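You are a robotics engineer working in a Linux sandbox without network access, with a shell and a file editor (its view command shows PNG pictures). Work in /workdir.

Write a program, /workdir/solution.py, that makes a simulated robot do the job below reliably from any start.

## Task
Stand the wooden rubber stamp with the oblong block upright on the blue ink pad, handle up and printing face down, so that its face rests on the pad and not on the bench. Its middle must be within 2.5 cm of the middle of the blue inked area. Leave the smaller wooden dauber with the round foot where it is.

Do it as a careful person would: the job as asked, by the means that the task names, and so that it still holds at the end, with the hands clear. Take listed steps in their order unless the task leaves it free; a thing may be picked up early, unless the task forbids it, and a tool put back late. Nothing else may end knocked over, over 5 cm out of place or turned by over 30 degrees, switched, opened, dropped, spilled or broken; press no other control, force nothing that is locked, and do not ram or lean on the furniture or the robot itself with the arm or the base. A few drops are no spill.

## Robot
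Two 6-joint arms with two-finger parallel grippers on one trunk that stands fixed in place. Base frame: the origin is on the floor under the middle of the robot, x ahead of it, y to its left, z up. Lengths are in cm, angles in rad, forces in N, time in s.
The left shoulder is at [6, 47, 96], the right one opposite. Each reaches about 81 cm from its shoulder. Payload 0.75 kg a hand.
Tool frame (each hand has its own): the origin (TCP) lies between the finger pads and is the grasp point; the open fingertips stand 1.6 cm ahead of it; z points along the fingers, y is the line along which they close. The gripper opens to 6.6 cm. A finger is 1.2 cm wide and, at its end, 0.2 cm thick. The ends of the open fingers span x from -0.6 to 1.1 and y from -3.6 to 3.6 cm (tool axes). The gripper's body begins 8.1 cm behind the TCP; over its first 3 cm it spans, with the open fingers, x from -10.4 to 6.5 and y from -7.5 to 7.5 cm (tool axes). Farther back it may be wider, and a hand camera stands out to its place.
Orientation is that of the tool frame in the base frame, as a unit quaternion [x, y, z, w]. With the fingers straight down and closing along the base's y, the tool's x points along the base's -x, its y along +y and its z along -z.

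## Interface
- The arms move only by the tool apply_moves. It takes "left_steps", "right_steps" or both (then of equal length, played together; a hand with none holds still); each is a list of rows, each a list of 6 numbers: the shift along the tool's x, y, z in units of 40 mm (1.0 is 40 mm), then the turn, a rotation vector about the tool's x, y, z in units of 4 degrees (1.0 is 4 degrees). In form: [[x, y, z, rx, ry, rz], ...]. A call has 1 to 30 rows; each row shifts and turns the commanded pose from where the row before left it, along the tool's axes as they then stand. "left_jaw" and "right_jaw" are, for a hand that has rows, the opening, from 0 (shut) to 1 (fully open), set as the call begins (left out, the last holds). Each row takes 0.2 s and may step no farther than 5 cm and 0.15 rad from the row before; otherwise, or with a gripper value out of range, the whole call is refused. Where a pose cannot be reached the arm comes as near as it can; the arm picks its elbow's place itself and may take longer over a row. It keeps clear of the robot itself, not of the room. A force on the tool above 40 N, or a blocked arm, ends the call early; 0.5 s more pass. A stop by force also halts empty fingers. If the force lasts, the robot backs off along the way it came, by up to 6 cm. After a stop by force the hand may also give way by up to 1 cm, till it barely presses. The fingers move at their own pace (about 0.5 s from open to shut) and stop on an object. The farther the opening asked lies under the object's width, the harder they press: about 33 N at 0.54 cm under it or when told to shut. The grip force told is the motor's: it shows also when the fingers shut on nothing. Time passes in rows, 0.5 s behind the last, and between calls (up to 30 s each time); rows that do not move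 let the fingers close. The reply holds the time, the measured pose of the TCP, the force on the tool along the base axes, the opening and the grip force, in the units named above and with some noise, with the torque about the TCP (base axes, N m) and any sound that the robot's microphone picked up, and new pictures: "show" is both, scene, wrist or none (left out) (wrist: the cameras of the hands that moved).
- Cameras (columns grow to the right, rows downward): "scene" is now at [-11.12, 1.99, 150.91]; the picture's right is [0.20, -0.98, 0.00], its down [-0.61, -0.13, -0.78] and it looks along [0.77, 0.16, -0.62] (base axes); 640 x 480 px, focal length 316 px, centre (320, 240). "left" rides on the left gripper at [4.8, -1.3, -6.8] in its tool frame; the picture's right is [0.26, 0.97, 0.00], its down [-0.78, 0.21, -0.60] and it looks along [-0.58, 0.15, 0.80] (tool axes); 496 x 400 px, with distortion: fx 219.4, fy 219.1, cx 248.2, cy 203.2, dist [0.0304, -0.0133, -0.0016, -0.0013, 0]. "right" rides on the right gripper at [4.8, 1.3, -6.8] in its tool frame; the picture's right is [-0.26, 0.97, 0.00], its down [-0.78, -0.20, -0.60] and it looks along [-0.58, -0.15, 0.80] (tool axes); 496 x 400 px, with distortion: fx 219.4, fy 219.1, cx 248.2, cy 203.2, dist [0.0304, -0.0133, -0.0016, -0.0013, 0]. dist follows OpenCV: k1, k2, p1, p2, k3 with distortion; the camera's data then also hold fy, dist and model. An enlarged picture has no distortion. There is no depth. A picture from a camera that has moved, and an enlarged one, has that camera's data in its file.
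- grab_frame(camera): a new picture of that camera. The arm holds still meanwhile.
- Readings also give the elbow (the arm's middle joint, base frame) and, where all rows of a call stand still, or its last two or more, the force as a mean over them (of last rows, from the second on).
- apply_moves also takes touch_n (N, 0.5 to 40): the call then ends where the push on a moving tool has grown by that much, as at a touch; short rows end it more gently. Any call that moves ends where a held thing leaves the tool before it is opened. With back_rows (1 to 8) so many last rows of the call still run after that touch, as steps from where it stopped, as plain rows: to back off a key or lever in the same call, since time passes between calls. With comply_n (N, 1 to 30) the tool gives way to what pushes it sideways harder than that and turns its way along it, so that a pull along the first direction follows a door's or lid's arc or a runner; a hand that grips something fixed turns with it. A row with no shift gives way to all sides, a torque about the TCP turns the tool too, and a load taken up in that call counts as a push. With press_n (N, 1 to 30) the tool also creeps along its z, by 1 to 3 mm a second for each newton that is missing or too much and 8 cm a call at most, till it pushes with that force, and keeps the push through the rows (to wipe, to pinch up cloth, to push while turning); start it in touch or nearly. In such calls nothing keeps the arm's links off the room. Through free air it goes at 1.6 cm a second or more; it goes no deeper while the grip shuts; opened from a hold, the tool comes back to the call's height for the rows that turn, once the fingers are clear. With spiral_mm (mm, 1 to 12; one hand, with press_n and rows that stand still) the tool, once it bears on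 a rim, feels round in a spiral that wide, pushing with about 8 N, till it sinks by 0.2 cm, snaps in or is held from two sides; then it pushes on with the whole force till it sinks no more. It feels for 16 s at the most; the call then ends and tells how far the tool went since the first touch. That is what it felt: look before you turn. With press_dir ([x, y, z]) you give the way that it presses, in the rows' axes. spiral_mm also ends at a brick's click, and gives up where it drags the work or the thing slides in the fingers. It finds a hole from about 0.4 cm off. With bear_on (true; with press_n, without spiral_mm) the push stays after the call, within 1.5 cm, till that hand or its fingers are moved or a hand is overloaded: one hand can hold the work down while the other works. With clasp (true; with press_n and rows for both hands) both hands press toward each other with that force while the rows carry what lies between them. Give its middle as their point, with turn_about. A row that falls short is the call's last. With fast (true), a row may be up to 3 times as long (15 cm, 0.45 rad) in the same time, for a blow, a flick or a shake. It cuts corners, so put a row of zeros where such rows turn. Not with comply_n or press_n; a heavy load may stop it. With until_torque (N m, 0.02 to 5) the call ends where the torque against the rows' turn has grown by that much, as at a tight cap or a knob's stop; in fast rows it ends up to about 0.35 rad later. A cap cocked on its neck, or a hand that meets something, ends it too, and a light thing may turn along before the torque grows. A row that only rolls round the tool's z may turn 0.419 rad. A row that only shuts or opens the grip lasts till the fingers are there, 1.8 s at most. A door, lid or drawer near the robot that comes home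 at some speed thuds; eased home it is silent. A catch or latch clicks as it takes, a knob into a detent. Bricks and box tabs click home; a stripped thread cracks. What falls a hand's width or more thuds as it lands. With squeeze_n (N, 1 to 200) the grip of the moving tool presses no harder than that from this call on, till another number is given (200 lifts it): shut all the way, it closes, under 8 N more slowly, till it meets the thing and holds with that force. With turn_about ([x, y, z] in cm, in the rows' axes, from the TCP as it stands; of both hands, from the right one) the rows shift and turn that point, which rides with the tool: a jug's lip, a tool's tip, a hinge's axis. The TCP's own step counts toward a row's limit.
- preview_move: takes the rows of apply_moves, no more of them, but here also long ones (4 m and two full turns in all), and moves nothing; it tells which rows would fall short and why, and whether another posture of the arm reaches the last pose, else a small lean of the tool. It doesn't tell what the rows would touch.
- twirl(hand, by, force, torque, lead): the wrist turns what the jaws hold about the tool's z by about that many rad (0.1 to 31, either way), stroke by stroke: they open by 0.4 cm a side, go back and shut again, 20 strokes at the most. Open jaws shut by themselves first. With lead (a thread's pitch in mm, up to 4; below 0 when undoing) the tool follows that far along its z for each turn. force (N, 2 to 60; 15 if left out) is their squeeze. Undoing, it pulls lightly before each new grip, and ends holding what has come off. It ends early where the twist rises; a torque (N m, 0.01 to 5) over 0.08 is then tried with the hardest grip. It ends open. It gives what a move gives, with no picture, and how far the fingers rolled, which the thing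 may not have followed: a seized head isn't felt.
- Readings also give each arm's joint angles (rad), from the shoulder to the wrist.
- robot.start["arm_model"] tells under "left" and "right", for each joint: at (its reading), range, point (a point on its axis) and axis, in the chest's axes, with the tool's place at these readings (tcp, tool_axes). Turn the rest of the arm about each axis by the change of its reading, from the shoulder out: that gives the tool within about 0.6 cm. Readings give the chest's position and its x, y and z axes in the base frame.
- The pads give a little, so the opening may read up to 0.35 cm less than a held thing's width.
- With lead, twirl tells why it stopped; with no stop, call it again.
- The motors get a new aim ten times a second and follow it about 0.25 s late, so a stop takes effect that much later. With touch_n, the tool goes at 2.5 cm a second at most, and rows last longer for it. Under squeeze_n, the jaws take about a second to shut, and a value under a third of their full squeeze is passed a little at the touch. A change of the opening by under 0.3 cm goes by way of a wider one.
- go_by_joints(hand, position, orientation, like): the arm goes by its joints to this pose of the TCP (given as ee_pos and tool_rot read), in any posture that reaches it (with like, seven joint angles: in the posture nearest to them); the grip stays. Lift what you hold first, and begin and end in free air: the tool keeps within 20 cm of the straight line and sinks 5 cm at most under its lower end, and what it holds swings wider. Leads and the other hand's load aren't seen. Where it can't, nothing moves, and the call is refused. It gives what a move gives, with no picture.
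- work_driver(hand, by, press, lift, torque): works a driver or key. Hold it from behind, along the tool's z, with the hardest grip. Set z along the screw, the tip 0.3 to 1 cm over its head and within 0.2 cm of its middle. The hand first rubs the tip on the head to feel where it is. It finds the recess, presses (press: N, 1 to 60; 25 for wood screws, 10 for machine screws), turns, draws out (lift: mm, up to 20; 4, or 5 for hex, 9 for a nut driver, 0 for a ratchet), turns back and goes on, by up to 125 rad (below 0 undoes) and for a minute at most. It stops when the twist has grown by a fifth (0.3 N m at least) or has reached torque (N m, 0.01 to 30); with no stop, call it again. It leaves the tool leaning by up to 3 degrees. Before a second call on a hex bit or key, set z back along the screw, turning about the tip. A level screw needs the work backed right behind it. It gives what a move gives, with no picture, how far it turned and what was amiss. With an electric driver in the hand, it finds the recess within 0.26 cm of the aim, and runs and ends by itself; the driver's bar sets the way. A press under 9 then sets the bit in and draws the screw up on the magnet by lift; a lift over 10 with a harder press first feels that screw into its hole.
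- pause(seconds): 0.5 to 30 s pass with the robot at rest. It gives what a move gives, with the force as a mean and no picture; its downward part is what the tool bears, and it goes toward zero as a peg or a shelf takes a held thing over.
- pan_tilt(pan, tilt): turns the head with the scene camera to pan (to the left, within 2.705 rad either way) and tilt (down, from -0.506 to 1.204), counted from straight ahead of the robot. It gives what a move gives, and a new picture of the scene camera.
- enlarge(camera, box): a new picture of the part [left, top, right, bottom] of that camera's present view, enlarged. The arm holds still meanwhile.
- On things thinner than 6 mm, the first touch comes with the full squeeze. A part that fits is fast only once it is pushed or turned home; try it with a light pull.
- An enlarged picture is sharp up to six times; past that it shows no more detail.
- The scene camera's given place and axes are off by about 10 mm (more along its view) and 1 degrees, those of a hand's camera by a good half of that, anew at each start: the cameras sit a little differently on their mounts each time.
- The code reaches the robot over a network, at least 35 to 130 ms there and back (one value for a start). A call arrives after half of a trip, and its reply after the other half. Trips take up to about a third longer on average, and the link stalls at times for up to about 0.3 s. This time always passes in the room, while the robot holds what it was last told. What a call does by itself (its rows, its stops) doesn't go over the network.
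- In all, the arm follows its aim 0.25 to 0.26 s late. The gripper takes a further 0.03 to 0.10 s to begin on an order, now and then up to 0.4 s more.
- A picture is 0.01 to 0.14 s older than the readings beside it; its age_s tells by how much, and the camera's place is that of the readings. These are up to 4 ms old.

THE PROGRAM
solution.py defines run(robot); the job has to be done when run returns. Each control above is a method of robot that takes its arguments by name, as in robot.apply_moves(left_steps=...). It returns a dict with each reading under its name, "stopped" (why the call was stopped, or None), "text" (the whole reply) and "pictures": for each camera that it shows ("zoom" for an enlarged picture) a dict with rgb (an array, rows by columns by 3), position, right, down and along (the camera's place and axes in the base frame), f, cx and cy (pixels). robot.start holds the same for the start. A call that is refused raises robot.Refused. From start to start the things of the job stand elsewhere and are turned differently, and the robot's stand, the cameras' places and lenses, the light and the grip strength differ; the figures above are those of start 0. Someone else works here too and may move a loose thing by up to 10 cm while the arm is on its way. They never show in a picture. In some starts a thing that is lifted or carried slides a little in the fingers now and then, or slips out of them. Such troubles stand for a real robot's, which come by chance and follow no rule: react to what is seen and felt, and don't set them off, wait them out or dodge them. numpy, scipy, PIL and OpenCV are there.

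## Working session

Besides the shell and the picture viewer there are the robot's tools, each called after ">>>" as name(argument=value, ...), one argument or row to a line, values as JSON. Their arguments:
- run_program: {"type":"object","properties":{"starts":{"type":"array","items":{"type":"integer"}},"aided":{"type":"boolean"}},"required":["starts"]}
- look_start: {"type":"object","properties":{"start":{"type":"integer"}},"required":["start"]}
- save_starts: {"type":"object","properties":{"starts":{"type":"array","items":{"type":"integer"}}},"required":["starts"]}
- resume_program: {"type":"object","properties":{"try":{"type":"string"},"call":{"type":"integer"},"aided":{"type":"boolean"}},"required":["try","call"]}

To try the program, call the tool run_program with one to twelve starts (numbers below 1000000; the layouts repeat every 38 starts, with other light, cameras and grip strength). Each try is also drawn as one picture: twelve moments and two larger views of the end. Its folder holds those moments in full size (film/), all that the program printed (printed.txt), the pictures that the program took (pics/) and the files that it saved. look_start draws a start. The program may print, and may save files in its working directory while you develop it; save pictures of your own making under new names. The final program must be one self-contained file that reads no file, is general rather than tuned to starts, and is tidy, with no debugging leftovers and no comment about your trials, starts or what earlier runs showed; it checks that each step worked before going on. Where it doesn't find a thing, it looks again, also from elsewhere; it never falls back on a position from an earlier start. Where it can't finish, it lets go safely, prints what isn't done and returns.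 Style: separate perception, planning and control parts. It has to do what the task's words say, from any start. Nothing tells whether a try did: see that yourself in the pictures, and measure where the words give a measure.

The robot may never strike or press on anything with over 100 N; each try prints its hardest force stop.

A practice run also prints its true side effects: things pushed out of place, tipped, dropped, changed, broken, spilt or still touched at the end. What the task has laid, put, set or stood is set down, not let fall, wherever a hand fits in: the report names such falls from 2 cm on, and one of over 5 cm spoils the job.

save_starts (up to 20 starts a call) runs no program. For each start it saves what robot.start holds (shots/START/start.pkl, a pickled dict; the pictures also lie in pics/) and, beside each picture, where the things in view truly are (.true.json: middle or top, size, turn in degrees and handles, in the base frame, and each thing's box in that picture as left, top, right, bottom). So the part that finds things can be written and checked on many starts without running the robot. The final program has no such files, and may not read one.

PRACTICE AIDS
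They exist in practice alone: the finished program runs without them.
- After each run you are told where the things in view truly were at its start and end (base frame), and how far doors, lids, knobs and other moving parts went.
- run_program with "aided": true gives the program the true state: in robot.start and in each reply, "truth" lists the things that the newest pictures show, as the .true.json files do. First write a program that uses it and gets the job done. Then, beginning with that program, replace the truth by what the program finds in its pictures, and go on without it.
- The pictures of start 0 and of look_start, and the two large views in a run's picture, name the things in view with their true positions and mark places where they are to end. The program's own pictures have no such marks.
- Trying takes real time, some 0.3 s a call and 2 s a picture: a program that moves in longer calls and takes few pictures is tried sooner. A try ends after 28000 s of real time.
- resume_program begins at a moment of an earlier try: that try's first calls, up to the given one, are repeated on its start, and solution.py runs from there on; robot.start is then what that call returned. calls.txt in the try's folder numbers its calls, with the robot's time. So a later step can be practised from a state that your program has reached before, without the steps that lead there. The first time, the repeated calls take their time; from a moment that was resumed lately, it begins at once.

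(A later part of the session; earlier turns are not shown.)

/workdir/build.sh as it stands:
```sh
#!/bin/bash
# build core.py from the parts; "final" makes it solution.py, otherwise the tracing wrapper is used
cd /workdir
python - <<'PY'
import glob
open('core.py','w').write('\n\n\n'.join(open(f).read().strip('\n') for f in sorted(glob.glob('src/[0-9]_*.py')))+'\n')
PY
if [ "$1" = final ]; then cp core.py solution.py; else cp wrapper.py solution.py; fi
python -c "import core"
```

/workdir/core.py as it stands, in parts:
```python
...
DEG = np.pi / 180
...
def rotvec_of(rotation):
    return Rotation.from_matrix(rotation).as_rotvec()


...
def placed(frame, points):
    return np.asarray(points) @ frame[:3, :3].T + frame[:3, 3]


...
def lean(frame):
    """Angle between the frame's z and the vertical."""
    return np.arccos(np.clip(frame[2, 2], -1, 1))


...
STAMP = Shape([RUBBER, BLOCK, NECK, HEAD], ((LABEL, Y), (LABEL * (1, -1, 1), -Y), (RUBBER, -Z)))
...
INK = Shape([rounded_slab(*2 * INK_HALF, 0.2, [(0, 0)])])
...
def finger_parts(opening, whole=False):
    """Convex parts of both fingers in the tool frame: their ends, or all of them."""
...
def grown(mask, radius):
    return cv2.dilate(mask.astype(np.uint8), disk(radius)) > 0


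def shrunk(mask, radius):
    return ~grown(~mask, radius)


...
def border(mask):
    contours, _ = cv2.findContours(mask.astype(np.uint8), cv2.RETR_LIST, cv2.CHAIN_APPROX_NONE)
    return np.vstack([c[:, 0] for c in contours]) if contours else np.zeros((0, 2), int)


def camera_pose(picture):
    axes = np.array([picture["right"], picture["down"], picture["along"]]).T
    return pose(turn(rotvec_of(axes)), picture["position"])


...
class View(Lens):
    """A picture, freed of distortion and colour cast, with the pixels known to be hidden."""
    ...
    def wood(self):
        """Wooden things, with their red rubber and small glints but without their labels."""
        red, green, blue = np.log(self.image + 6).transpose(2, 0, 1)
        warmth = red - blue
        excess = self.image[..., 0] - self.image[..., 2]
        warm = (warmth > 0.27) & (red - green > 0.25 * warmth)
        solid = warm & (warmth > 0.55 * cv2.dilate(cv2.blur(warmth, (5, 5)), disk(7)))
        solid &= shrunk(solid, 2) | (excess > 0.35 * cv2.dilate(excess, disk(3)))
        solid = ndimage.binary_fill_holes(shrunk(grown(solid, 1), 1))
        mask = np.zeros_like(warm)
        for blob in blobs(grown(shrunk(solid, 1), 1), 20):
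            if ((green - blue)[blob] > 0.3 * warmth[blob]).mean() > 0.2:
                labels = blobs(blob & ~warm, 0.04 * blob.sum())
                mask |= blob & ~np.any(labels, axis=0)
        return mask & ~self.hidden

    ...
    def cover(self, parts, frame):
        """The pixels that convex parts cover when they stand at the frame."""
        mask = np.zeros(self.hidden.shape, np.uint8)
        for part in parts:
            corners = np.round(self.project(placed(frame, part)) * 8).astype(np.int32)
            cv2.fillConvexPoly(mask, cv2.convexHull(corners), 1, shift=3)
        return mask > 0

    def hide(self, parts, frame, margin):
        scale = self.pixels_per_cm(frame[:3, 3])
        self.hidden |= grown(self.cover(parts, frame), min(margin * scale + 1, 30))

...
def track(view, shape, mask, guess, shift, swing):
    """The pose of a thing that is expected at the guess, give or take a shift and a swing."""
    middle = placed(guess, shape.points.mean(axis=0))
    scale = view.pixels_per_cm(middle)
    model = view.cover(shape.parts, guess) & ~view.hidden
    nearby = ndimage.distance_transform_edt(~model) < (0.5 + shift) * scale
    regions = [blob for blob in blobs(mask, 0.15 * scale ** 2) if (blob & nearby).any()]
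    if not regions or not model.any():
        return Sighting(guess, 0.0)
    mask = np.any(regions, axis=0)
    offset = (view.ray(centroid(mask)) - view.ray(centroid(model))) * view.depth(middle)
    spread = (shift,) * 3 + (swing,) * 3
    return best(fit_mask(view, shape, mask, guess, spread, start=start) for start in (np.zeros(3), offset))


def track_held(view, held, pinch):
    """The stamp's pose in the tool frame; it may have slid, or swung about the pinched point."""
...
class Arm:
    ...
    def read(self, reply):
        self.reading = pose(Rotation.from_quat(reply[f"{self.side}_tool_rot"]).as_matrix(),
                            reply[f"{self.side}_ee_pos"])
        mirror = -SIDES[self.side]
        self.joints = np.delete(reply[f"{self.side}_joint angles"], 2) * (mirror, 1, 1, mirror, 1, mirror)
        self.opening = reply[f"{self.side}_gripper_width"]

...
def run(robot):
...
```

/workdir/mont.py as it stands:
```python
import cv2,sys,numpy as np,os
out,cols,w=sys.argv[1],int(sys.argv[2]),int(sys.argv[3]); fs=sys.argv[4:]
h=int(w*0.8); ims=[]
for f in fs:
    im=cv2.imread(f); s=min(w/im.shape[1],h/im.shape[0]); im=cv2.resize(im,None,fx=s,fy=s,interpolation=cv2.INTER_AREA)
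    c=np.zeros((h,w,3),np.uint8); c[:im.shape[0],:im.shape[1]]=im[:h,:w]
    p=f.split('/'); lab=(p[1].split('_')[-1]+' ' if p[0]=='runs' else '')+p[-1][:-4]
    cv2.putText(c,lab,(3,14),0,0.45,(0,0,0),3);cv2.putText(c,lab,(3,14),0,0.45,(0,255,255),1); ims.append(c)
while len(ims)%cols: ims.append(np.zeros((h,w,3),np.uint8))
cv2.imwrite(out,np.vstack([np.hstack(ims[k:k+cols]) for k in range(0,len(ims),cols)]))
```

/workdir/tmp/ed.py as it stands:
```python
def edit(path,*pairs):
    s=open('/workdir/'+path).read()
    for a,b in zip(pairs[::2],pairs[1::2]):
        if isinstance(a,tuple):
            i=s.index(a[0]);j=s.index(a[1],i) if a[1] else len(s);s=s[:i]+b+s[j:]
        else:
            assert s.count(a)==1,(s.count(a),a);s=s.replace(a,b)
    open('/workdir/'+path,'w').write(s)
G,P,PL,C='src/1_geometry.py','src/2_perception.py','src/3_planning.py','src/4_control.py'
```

```bash
cd /workdir && cat > tmp/e1.py <<'E'
exec(open('/workdir/tmp/ed.py').read())
edit(P,"warm = (warmth > 0.27) & (red - green > 0.25 * warmth)","warm = (warmth > 0.27) & (red - green > 0.31 * warmth) & (excess > 9)",
"""    nearby = ndimage.distance_transform_edt(~model) < (0.5 + shift) * scale
""","""    nearby = ndimage.distance_transform_edt(~model) < (0.5 + shift) * scale
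    mask = mask & grown(shrunk(mask, 3), 6)
""")
E
python tmp/e1.py && ./build.sh && cat > tmp/u3.py <<'E'
import sys,pickle,glob,numpy as np,cv2,os,time,subprocess
os.environ['OMP_NUM_THREADS']='1'
sys.path.insert(0,'/workdir')
from core import *
import core
from multiprocessing import Pool
np.set_printoptions(precision=2,suppress=True,linewidth=200)
def overlay(view,shape,frame,mask,guess,name):
    im=np.clip(view.image[...,::-1],0,255).astype(np.uint8).copy()
    for m,c in ((view.hidden,(255,128,0)),(view.cover(shape.parts,guess),(255,0,255)),(mask,(0,0,255)),(view.cover(shape.parts,frame),(0,255,0))):
        b=border(m);im[b[:,1],b[:,0]]=c
    cv2.imwrite(name,im)
def one(f):
    out=[]
    for d in pickle.load(open(f,'rb')):
        if d['kind']=='pad': continue
        v=View(d['pic'],d['mount']);v.hide(finger_parts(d['opening'],True),np.eye(4),0.1)
        t=time.process_time()
        if d['kind']=='held':
            g=d['held'];s=track_held(v,g,d['pinch'])
        else:
            g=inv(d['tool'])@d['stamp']
            if hasattr(core,'hide_pad'): hide_pad(v,inv(d['tool'])@d['pad'],g)
            s=track(v,STAMP,v.wood(),g,d['shift'],0.1 if d['shift']>1 else 0.06)
        t=time.process_time()-t
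        j=placed(s.frame,d['pinch'])-placed(g,d['pinch']);tw=rotvec_of(s.frame[:3,:3]@g[:3,:3].T)/DEG
        n='tmp/ov/%s_%d%s.jpg'%(d['run'].split('start')[1],d['call'],d['kind'][0]);overlay(v,STAMP,s.frame,v.wood(),g,n)
        out.append((s.match,n,d.get('shift',0),j,tw,t))
    return out
os.makedirs('tmp/ov',exist_ok=True)
R=sum(Pool(2).map(one,sorted(glob.glob('fits/*.pkl')),1),[])
R.sort(key=lambda r:r[0]);bad=[r for r in R if r[0]<0.82 or norm(r[4])>(14 if r[2]>1 else 9) or norm(r[3])>max(r[2]*1.5,1)]
for r in bad: print('%.2f'%r[0],*r[1:5])
print(len(R),len(bad),np.percentile([r[0] for r in R],[5,25,50]),'time',np.mean([r[5] for r in R]))
subprocess.run(['python','mont.py','tmp/a.png','5','390']+[r[1] for r in bad[:20]])
E
python tmp/u3.py
```

```text
0.59 tmp/ov/16_34s.jpg 1.0 [-0.63 -0.21  0.82] [1.12 1.89 0.27]
0.65 tmp/ov/3_55s.jpg 3.2 [-0.45 -0.58 -2.96] [ 0.67  4.22 -3.46]
0.66 tmp/ov/13_113s.jpg 1.0 [ 0.31  0.15 -0.59] [ 0.53 -6.71  4.73]
0.69 tmp/ov/2_18s.jpg 3.2 [-0.7   1.35 -2.46] [ -4.01 -10.67   1.27]
0.69 tmp/ov/13_67s.jpg 1.0 [ 0.3   0.14 -0.59] [-0.32 -7.46  4.74]
0.78 tmp/ov/16_67s.jpg 3.2 [0.42 0.04 0.5 ] [ 1.48  0.32 -1.38]
0.80 tmp/ov/13_26s.jpg 1.0 [-0.11 -0.02  0.07] [-2.24 -3.78 -0.66]
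0.81 tmp/ov/16_24s.jpg 1.0 [-0.15 -0.51 -0.84] [6.57 1.81 1.  ]
0.83 tmp/ov/16_70s.jpg 1.0 [-1.05 -0.46 -1.34] [ 0.58  2.2  -0.73]
0.83 tmp/ov/16_95h.jpg 0 [1.96 0.37 3.1 ] [ 32.89 -24.68 -12.84]
0.93 tmp/ov/7_31h.jpg 0 [-0.06  0.22  0.56] [ 4.97 33.63 -3.09]
0.93 tmp/ov/27_27h.jpg 0 [-0.57  0.15  0.55] [-5.63  2.15 -8.94]
0.94 tmp/ov/13_184s.jpg 1.0 [-4.83 -0.27  4.69] [0.7  3.05 1.43]
0.96 tmp/ov/14_39h.jpg 0 [-0.2   0.19  0.05] [-7.65  2.83 -4.73]
0.96 tmp/ov/3_30h.jpg 0 [ 0.15 -0.02 -0.15] [-2.69  4.09 -7.95]
0.97 tmp/ov/0_38h.jpg 0 [ 0.07  0.02 -0.11] [10.38  3.06 -3.22]
0.97 tmp/ov/13_211h.jpg 0 [ 0.36 -0.03  0.15] [-12.75  51.84  30.07]
0.98 tmp/ov/7_71h.jpg 0 [-0.16 -0.09 -0.16] [ 5.39 31.2   1.75]
292 18 [0.85 0.92 0.94] time 0.1363738118801369
```

View /workdir/tmp/a.png

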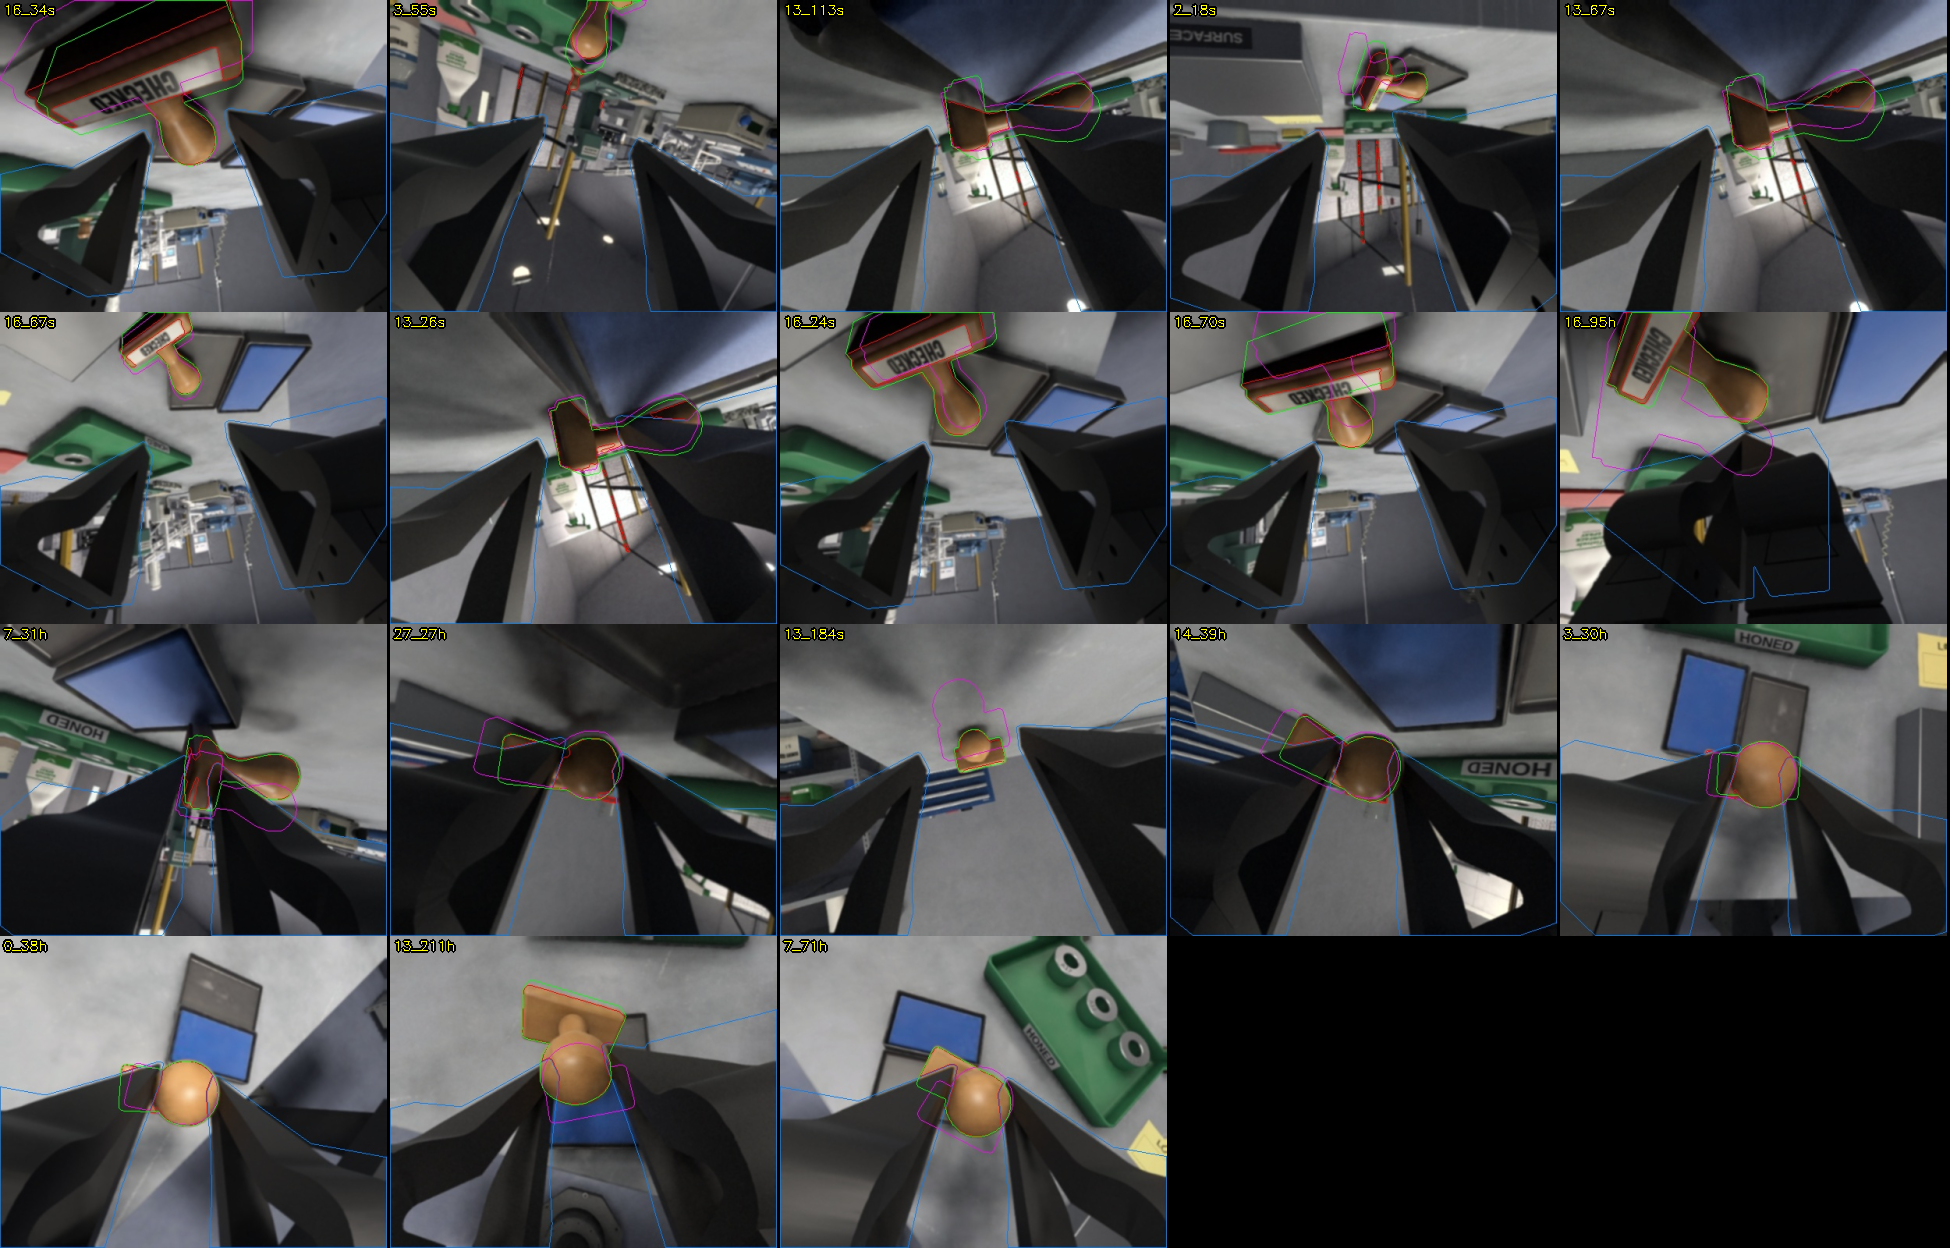

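```bash
cd /workdir && cat > tmp/u4.py <<'E'
import sys,pickle,glob,numpy as np,cv2,subprocess
sys.path.insert(0,'/workdir')
from core import *
fs=[]
for f in sorted(glob.glob('runs/009_*/peek_*.pkl')):
    d=pickle.load(open(f,'rb'));s=d['tool']@d['held']
    if lean(s)>0.6: continue
    pic=d['reply']['pictures']['zoom'];v=View(pic,camera_pose(pic))
    im=np.asarray(pic['rgb'])[...,::-1].copy()
    for m,c in ((v.cover(STAMP.parts,s),(0,255,0)),(v.cover(INK.parts,d['pad']),(0,255,255))):
        b=border(m);im[b[:,1],b[:,0]]=c
    n='tmp/ov/pk_%s.jpg'%f.split('start')[1].split('/')[0];cv2.imwrite(n,im);fs.append(n)
    t=[t for t in d['reply']['truth'] if t['name']=='rubber stamp']
    print(n,'est tilt %.0f'%(lean(s)/DEG),[(x['tilt'],x['centre']) for x in t])
subprocess.run(['python','mont.py','tmp/a.png','4','480']+fs)
E
python tmp/u4.py
```

```text
tmp/ov/pk_0.jpg est tilt 1 [(1, [56.4, 34.6, 93.6])]
tmp/ov/pk_1.jpg est tilt 1 [(3, [58.9, -3.6, 93.6])]
tmp/ov/pk_11.jpg est tilt 2 [(1, [64.7, 11.8, 92.3])]
tmp/ov/pk_13.jpg est tilt 2 [(2, [59.1, -2.7, 92.8])]
tmp/ov/pk_14.jpg est tilt 0 [(2, [57.4, -1.3, 93.2])]
tmp/ov/pk_16.jpg est tilt 1 [(2, [51.0, -3.8, 93.4])]
tmp/ov/pk_18.jpg est tilt 1 [(4, [66.9, 16.7, 93.4])]
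tmp/ov/pk_2.jpg est tilt 1 [(2, [62.1, 11.8, 92.3])]
tmp/ov/pk_27.jpg est tilt 1 [(1, [62.7, 7.2, 93.1])]
tmp/ov/pk_3.jpg est tilt 1 [(14, [68.4, 17.4, 93.7])]
tmp/ov/pk_4.jpg est tilt 2 [(2, [58.1, 16.2, 93.9])]
tmp/ov/pk_7.jpg est tilt 1 [(3, [62.2, 29.0, 93.8])]
```

View /workdir/tmp/a.png

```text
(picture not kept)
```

```bash
cd /workdir && grep -n "0.31 \* warmth" src/2_perception.py && sed -n '/-- approach/,/-- let_go/p' runs/009_start3/trace.txt | grep -v "err \[" | head -70 | cut -c1-200; python mont.py tmp/a.png 3 640 tmp/ov/3_*[sh].jpg
```

```text
92:        warm = (warmth > 0.27) & (red - green > 0.31 * warmth) & (excess > 9)
  -- approach
      #18 t30.4 l rows4 p[56.96, 14.32, 95.87] F[-7  4  2] w5.18/0 
      #19 t33.7 l rows14 p[59.56, 9.86, 90.69] F[-19  10   3] w5.18/0 
    track#20 stamp match 0.962 at [ 1.6  -0.24  5.06] jump [-0.16 -0.27 -0.51] twist [-1.17  1.44  1.03]
    slack [-0.22 -0.13  0.65] [ 2.46 -4.77 -1.74]
      #21 t35.7 l rows6 p[59.83, 8.46, 88.45] F[-17  11   2] w5.18/0 
    track#22 stamp match 0.966 at [0.71 0.05 2.75] jump [-0.13  0.09  0.22] twist [-0.9  -1.26  0.16]
    slack [-0.06 -0.32  0.6 ] [ 2.25 -5.02 -1.63]
      #23 t37.3 l rows4 p[60.22, 7.61, 87.02] F[-19  11   3] w5.18/0 
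    track#24 stamp match 0.934 at [0.17 0.12 1.39] jump [-0.12  0.13  0.3 ] twist [-1.38 -4.3  -0.2 ]
    slack [ 0.17 -0.55  0.48] [ 2.25 -5.02 -1.63]
  -- take
      #25 t39.0 l rows4 p[60.35, 7.48, 87.13] F[-1  2  4] w2.81/33 
      TRUE stamp [61.4, 6.1, 86.9] 17.0 89 85.1
      TRUE pad [68.3, 17.4, 86.4] 174.0
      #26 t40.8 l rows6 p[60.64, 7.31, 88.54] F[ 4 -2 -9] w2.81/33 
      TRUE stamp [61.7, 5.9, 88.3] 17.0 90 86.5
  -- carry
    held#27 match 0.978 pinch [0.13 0.07 0.39] twist [-3.12  3.4  -4.85]
    placement PAD cost 1.8 [67.74 16.82 91.61] az-8 dip51 roll-179; stamp now mid [61.53  5.58 87.64] yaw 23 tilt 88 roll -2
      #28 t47.6 l rows30 p[59.93, 12.03, 96.63] F[ 15 -12  -2] w2.81/33 
      TRUE stamp [60.7, 13.3, 94.0] -99.0 7 89.7
      #29 t48.4 l rows1 p[59.93, 12.02, 96.67] F[ 14 -11  -2] w2.81/33 
      TRUE stamp [60.7, 13.3, 94.0] -99.0 7 89.8
    held#30 match 0.962 pinch [0.28 0.05 0.25] twist [-2.69  4.09 -7.95]
    track#30 pad match 0.975 at [-0.75 -5.07 12.34] jump [ 0.08  0.2  -1.03] twist [-1.78 -2.58  1.01]
    slack [-0.18 -0.45  1.62] [ 2.09 -3.11 -2.9 ]
    placement PAD cost 3.0 [67.72 16.83 91.43] az-3 dip55 roll-167; stamp now mid [60.66 12.09 92.76] yaw -90 tilt 8 roll 7
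      #31 t51.8 l rows13 p[66.9, 15.06, 95.13] F[-29  18  -6] w2.81/33 
      TRUE stamp [67.3, 16.2, 92.6] -108.0 13 88.0
    held#32 match 0.975 pinch [0.22 0.09 0.28] twist [-1.   -1.49 -0.84]
    placement PAD cost 2.5 [67.75 16.86 91.48] az-2 dip53 roll-165; stamp now mid [67.29 15.27 91.1 ] yaw -96 tilt 3 roll 2
      #33 t53.8 l rows6 p[67.81, 16.15, 96.28] F[10 -6  5] w2.81/33 
      TRUE stamp [68.4, 17.4, 93.7] -107.0 14 89.1
    held#34 match 0.981 pinch [0.19 0.08 0.33] twist [-0.25 -0.42  1.66]
    placement PAD cost 2.3 [67.74 16.83 91.54] az-2 dip53 roll-167; stamp now mid [68.34 16.48 92.2 ] yaw -97 tilt 1 roll -1
  -- set_down
      #36 t55.7 l rows6 p[67.42, 16.16, 94.5] F[-17  10  -4] w2.81/33 ['stops so far: 1, the hardest at 40 N', 'stopped in row 5 (left hand): the force on the tool passed its limit at 40 N (the readin
      TRUE stamp [68.0, 17.4, 91.9] -106.0 14 87.3
      #37 t56.8 l rows3 p[67.51, 16.49, 94.61] F[ 33 -21   2] w2.81/33 ['stops so far: 1, the hardest at 40 N']
      TRUE stamp [68.1, 17.8, 92.0] -105.0 14 87.4
      #38 t58.0 l rows3 p[67.57, 16.63, 94.48] F[12 -7  2] w2.81/33 ['stops so far: 1, the hardest at 40 N']
      TRUE stamp [68.2, 17.9, 91.9] -105.0 14 87.3
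      #39 t59.2 l rows3 p[67.52, 16.63, 93.88] F[ 23 -14   4] w2.81/33 ['stops so far: 1, the hardest at 40 N']
      TRUE stamp [68.1, 18.0, 91.3] -105.0 15 86.7
      #40 t60.4 l rows3 p[67.51, 16.7, 93.62] F[ 5 -4 -1] w2.81/33 ['stops so far: 1, the hardest at 40 N']
      TRUE stamp [68.1, 18.0, 91.0] -105.0 15 86.4
      #41 t61.6 l rows3 p[67.49, 16.69, 93.94] F[-24  15  -5] w2.81/33 ['stops so far: 1, the hardest at 40 N']
      TRUE stamp [68.1, 18.0, 91.4] -105.0 14 86.8
      #42 t62.7 l rows3 p[67.51, 16.69, 93.88] F[ 8 -6  0] w2.81/33 ['stops so far: 1, the hardest at 40 N']
      TRUE stamp [68.1, 18.0, 91.3] -105.0 14 86.7
    touched at 0.72
  -- let_go
```

View /workdir/tmp/a.png

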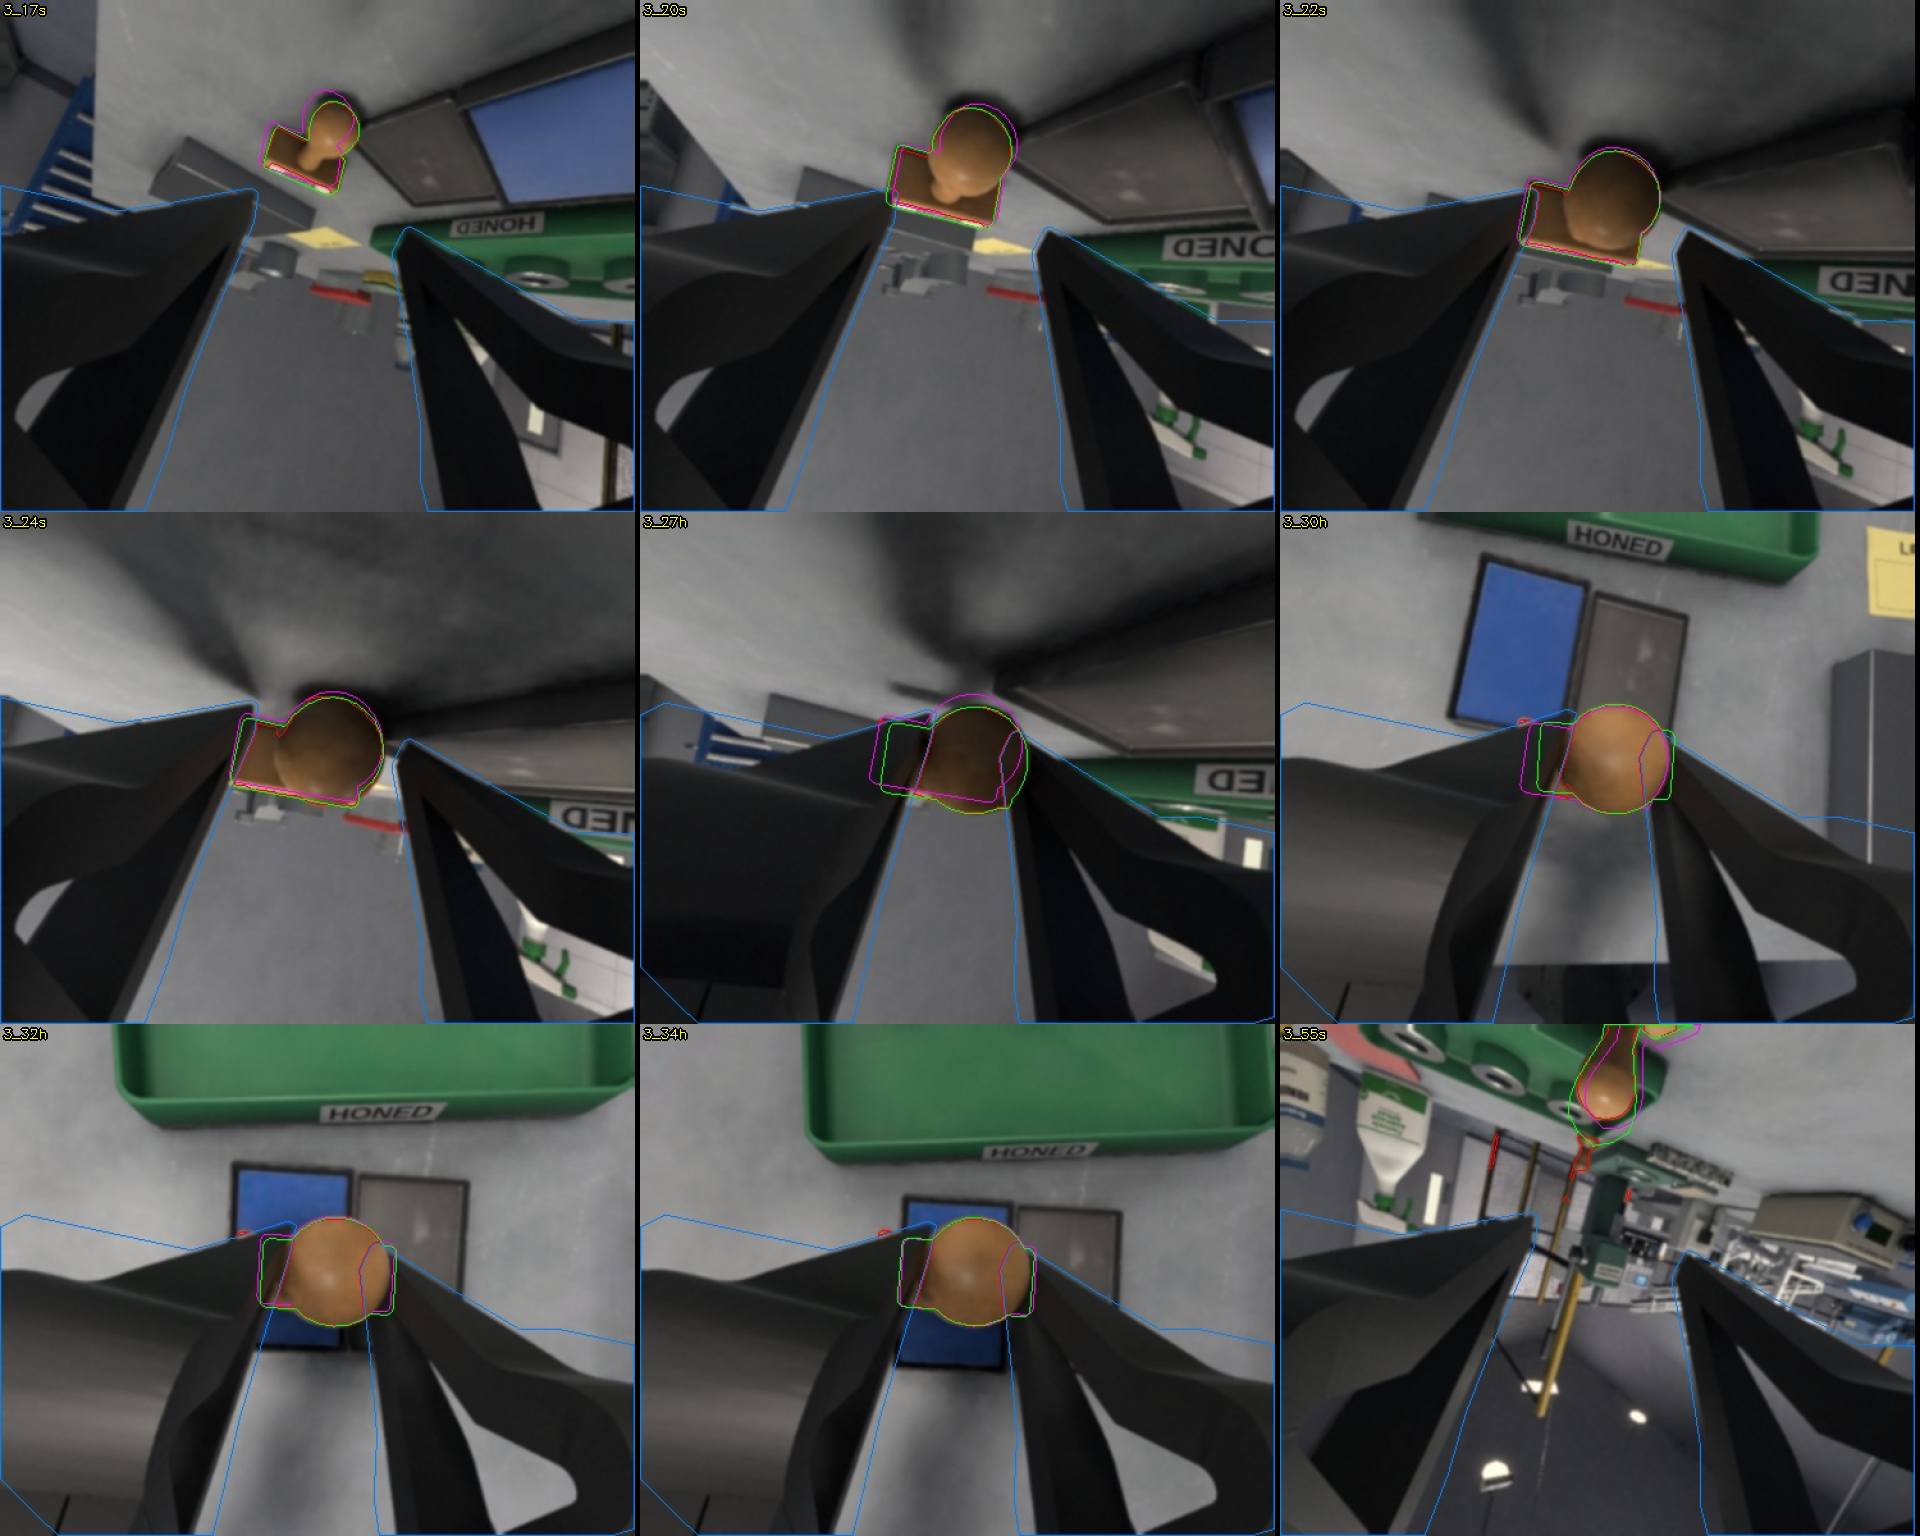

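```bash
cd /workdir && sed -n '/-- hover/,/-- let_go/p' runs/009_start7/trace.txt | head -90 | cut -c1-190; ls runs/009_start7/film; sed -n '/LEG left knob cost 0.3/,$p' runs/009_start7/trace.txt | grep -v "err \[" | sed -n '/-- take/,/-- set_down/p' | cut -c1-190
```

```text
  -- hover
      #16 t29.1 l rows26 p[59.6, 20.47, 96.0] F[-2  0  2] w5.21/0 
        err [-0.06  0.34 -0.16] dq [  2   2  -5  13  12 -10] way [0 1 0 0 1 1] lag [ 5  0 -3  0  4 -2]
    track#17 stamp match 0.942 at [-0.46  2.04 13.92] jump [-1.73  1.83  1.4 ] twist [ 3.78 -0.5   2.26]
    slack [ 2.44 -2.18 -0.04] [-0.36  1.23 -3.3 ]
  LEG left block cost 3.9 (grasp 0.2) open 4.2 [53.77 11.04 86.02] az-39 dip50 roll0 -> relay [55.21 35.33 86.02] az15 dip50 roll0 [0.4s]
      #18 t35.0 l rows23 p[51.16, 12.64, 95.48] F[ 17 -12   0] w4.20/0 
        err [-0.04 -0.25 -0.66] dq [-4 16 -7 -3  3  7] way [0 0 1 1 0 0] lag [ 2 30 -6 -5  6  9]
    track#19 stamp match 0.894 at [-0.39  6.87 12.72] jump [ 0.13  1.19 -0.69] twist [-3.59 -1.22  0.22]
    slack [ 2.41 -1.47 -0.06] [ 0.77 -1.03 -1.62]
  LEG left block cost 4.0 (grasp 0.2) open 4.2 [53.77 11.04 86.02] az-39 dip50 roll0 -> relay [56.22 35.   86.02] az30 dip50 roll-0 [0.4s]
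  -- approach
      #20 t37.2 l rows4 p[51.12, 12.65, 95.49] F[ 14 -10  -1] w4.20/0 
      #21 t40.3 l rows12 p[54.48, 11.03, 90.19] F[-14  11   2] w4.20/0 
        err [-0.19  0.25 -0.06] dq [ 2 -7 13 -6 -3  1] way [0 1 0 1 0 0] lag [  3  -7  10 -11   3   9]
    track#22 stamp match 0.921 at [-1.04  5.34  6.39] jump [-0.28  0.03 -0.4 ] twist [-1.28  0.45 -0.03]
    slack [ 2.41 -1.54  0.37] [ 1.29 -1.17 -1.19]
      #23 t42.4 l rows6 p[55.81, 9.83, 88.03] F[-15  12   2] w4.20/0 
        err [0.03 0.01 0.14] dq [  2   0  -5 -13   8  13] way [0 1 0 1 0 0] lag [  5  -6   5 -24  11  23]
    track#24 stamp match 0.907 at [-1.14  5.46  3.57] jump [-0.1   0.1  -0.12] twist [-0.82  0.47 -0.29]
    slack [ 2.51 -1.55  0.5 ] [ 1.43 -1.15 -1.02]
      #25 t44.1 l rows4 p[56.25, 9.47, 86.51] F[-15  12   4] w4.20/0 
        err [-0.02 -0.02 -0.  ] dq [ -4   1   2  25  -4 -27] way [0 1 0 1 0 0] lag [ 1 -5  7  1  6 -4]
    track#26 stamp match 0.871 at [-1.77  5.52  2.27] jump [-0.06  0.13  0.1 ] twist [ 2.26 -3.13 -1.83]
    slack [ 2.67 -1.49  0.59] [ 1.43 -1.15 -1.02]
  -- take
      #27 t46.0 l rows4 p[56.29, 9.4, 86.54] F[-15  12   2] w1.60/33 
      TRUE stamp [59.8, 10.4, 86.6] -39.0 89 85.0
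      #28 t47.8 l rows6 p[56.66, 9.05, 89.69] F[ 1 -1 -9] w1.60/33 
      TRUE stamp [60.2, 10.1, 89.9] -39.0 89 88.1
        err [-0.   -0.06 -0.4 ] dq [ 0  9 -3 -4  0  3] way [0 0 0 1 0 0] lag [ 1 38  4 -3  6 -1]
  -- carry
    held#29 match 0.944 pinch [-0.17  0.14  0.57] twist [-2.25  1.67 -1.9 ]
    placement relay cost 3.9 [54.92 35.14 85.96] az12 dip48 roll-1; stamp now mid [58.31 11.39 88.73] yaw -35 tilt 89 roll 2
    placement relay cost 3.9 [54.92 35.14 85.96] az12 dip48 roll-1; stamp now mid [58.31 11.39 88.73] yaw -35 tilt 89 roll 2
      #30 t53.4 l rows23 p[57.84, 31.76, 91.87] F[ 0 -6 20] w1.60/34 
      TRUE stamp [59.1, 34.7, 89.4] 5.0 93 85.9
      TRUE pad [61.3, 27.8, 86.4] 138.0
        err [ 0.26 -1.88  2.82] dq [-26 -44 -12  -1 -13   4] way [1 1 1 1 1 0] lag [-14 -24 -18  -4  -9   3]
    held#31 match 0.914 pinch [-0.31  0.46  1.21] twist [ 5.26 33.28 -3.63]
PRINT Starting over: no place is within reach with this hold.
  -- break_off
      #32 t57.3 l rows5 p[57.67, 32.61, 93.28] F[16 -8 -5] w1.60/33 
      TRUE stamp [59.2, 35.7, 91.6] 8.0 94 88.9
      TRUE pad [62.2, 28.6, 86.4] 137.0
        err [-0.27  0.84 -0.05] dq [11 -9 11 -7 10  1] way [1 0 1 1 1 0] lag [ -3  29  -7 -11   1   4]
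  -- set_down
      #34 t59.9 l rows9 p[57.65, 32.49, 90.56] F[ 3 -2  7] w1.60/33 
      TRUE stamp [59.1, 35.5, 88.8] 8.0 94 86.1
        err [-0.02 -0.12 -0.51] dq [ 0 10 -2 -2 -5  1] way [0 1 1 1 0 0] lag [  1 -14  -9 -13   1   5]
      #35 t60.9 l rows2 p[57.76, 32.48, 90.55] F[ 2 -2  9] w1.60/33 
      TRUE stamp [59.3, 35.5, 88.8] 7.0 94 86.1
        err [ 0.09 -0.13  0.08] dq [  2   2  -5 -13  -5  21] way [0 1 1 1 0 0] lag [  3 -12 -14 -24  -4  24]
      #36 t62.1 l rows3 p[57.77, 32.5, 90.52] F[ 3 -2  8] w1.60/33 
      #37 t63.4 l rows3 p[57.71, 32.46, 90.33] F[-4  2  8] w1.60/33 
      TRUE stamp [59.2, 35.5, 88.7] 8.0 94 86.1
      #38 t64.6 l rows3 p[57.61, 32.38, 89.9] F[-5  2  8] w1.60/33 
      TRUE stamp [59.1, 35.4, 88.5] 9.0 93 86.1
      #39 t65.8 l rows3 p[57.63, 32.43, 89.68] F[-3  0  9] w1.60/33 
      TRUE stamp [59.1, 35.5, 88.4] 9.0 93 86.1
      #40 t67.0 l rows3 p[57.58, 32.39, 89.43] F[ 1 -2  9] w1.60/32 
      TRUE stamp [59.0, 35.5, 88.2] 9.0 93 86.1
      #41 t68.2 l rows3 p[57.5, 32.39, 89.09] F[-2  0 10] w1.60/34 
      TRUE stamp [59.0, 35.5, 88.0] 9.0 93 86.2
      TRUE pad [62.2, 28.6, 86.4] 136.0
      #42 t69.5 l rows3 p[57.48, 32.4, 88.96] F[-5  2 10] w1.60/33 
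      TRUE stamp [58.9, 35.5, 88.0] 9.0 93 86.2
      #43 t70.7 l rows3 p[57.55, 32.39, 88.93] F[-4  1 14] w1.60/32 
      TRUE stamp [59.0, 35.5, 88.0] 9.0 93 86.2
      TRUE pad [62.3, 28.6, 86.4] 136.0
      #44 t71.9 l rows3 p[57.53, 32.4, 88.89] F[-1  0  8] w1.60/33 
      TRUE stamp [59.0, 35.5, 88.0] 9.0 92 86.2
    touched at -0.48
  -- let_go
  -- hover
      #54 t93.7 l rows26 p[57.05, 45.28, 95.01] F[-21  -6  -2] w5.19/0 
        err [-0.26 -0.57 -0.71] dq [-11  10   6   3   5  -5] way [1 1 0 0 1 1] lag [ -2  -2  17 -10  -4   0]
    track#55 stamp match 0.925 at [ 0.83 -0.67 12.54] jump [-1.08 -1.29  1.26] twist [ 4.76 -5.91  0.01]
    slack [ 2.29 -2.44 -0.13] [-3.55  0.95 -3.78]
  LEG left knob cost 0.3 (grasp 0.1) open 5.2 [55.52 39.96 85.94] az-83 dip42 roll0 -> PAD [59.68 29.73 91.58] az46 dip34 roll180 [0.2s]
  -- approach
      #56 t95.6 l rows4 p[57.09, 45.3, 95.03] F[-18  -5   0] w5.19/0 
      #57 t99.0 l rows14 p[57.56, 39.77, 89.87] F[-6 -1  4] w5.19/0 
        err [0.02 0.04 0.06] dq [ -1   5 -11   4   7   2] way [0 1 1 0 0 1] lag [ 1  3 -4 -7  4  2]
    track#58 stamp match 0.948 at [ 1.16 -0.27  4.23] jump [-0.54 -0.26 -0.68] twist [ 1.26  1.63 -1.41]
    slack [ 2.08 -2.37  0.75] [-2.82  1.95 -3.81]
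      #59 t100.5 l rows3 p[57.28, 39.97, 89.92] F[-9 -1 -7] w5.19/0 
        err [-0.05  0.17 -0.77] dq [  1  21 -11   9   8  -3] way [0 0 0 1 1 0] lag [  2  33   6 -11   5   7]
    track#60 stamp match 0.945 at [0.99 0.15 4.44] jump [ 0.02  0.04 -0.02] twist [ 0.61  0.92 -0.47]
    slack [ 2.15 -2.37  0.76] [-2.39  2.37 -3.9 ]
00_0s.png
01_13s.png
02_29s.png
03_40s.png
04_53s.png
05_66s.png
06_84s.png
07_94s.png
08_106s.png
09_122s.png
10_138s.png
11_146s.png
  -- take
      #67 t107.5 l rows4 p[57.58, 37.32, 86.77] F[7 2 6] w2.77/33 
      TRUE stamp [57.8, 35.8, 87.1] 8.0 107 83.8
      #68 t109.3 l rows6 p[57.99, 37.37, 89.88] F[14  2 -7] w2.77/33 
      TRUE stamp [58.2, 35.9, 90.3] 8.0 106 86.8
  -- carry
      TRUE stamp [58.2, 35.8, 90.3] 8.0 106 86.8
    held#69 match 0.986 pinch [-0.13  0.12  0.53] twist [-2.02  1.35  2.26]
    placement PAD cost 0.0 [59.71 29.92 91.87] az48 dip35 roll179; stamp now mid [56.32 37.37 89.12] yaw 5 tilt 103 roll 21
      #70 t115.4 l rows26 p[57.48, 19.26, 97.64] F[-22  22  -5] w2.88/33 
      TRUE stamp [58.0, 19.9, 95.2] -58.0 27 90.6
    held#71 match 0.979 pinch [-0.29  0.03  0.37] twist [ 5.39 31.2   1.75]
    track#71 pad match 0.977 at [-1.9  -3.96 14.91] jump [ 2.05 -1.76  0.91] twist [ 4.34  6.49 -1.99]
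    slack [ 2.12 -1.04  1.26] [ 0.96  0.06 -0.5 ]
    placement PAD cost 1.1 [60.06 30.25 91.92] az34 dip66 roll166; stamp now mid [56.08 21.18 93.87] yaw -55 tilt 27 roll -9
      #72 t118.8 l rows12 p[62.15, 29.23, 96.2] F[-4  1  3] w2.88/33 
      TRUE stamp [62.2, 29.0, 93.8] -60.0 3 89.7
    held#73 match 0.978 pinch [-0.36  0.06  0.43] twist [-0.52 -0.17  1.22]
    placement PAD cost 0.3 [60.07 30.3  91.99] az35 dip66 roll165; stamp now mid [60.03 30.07 92.11] yaw -59 tilt 1 roll 0
  -- set_down
```

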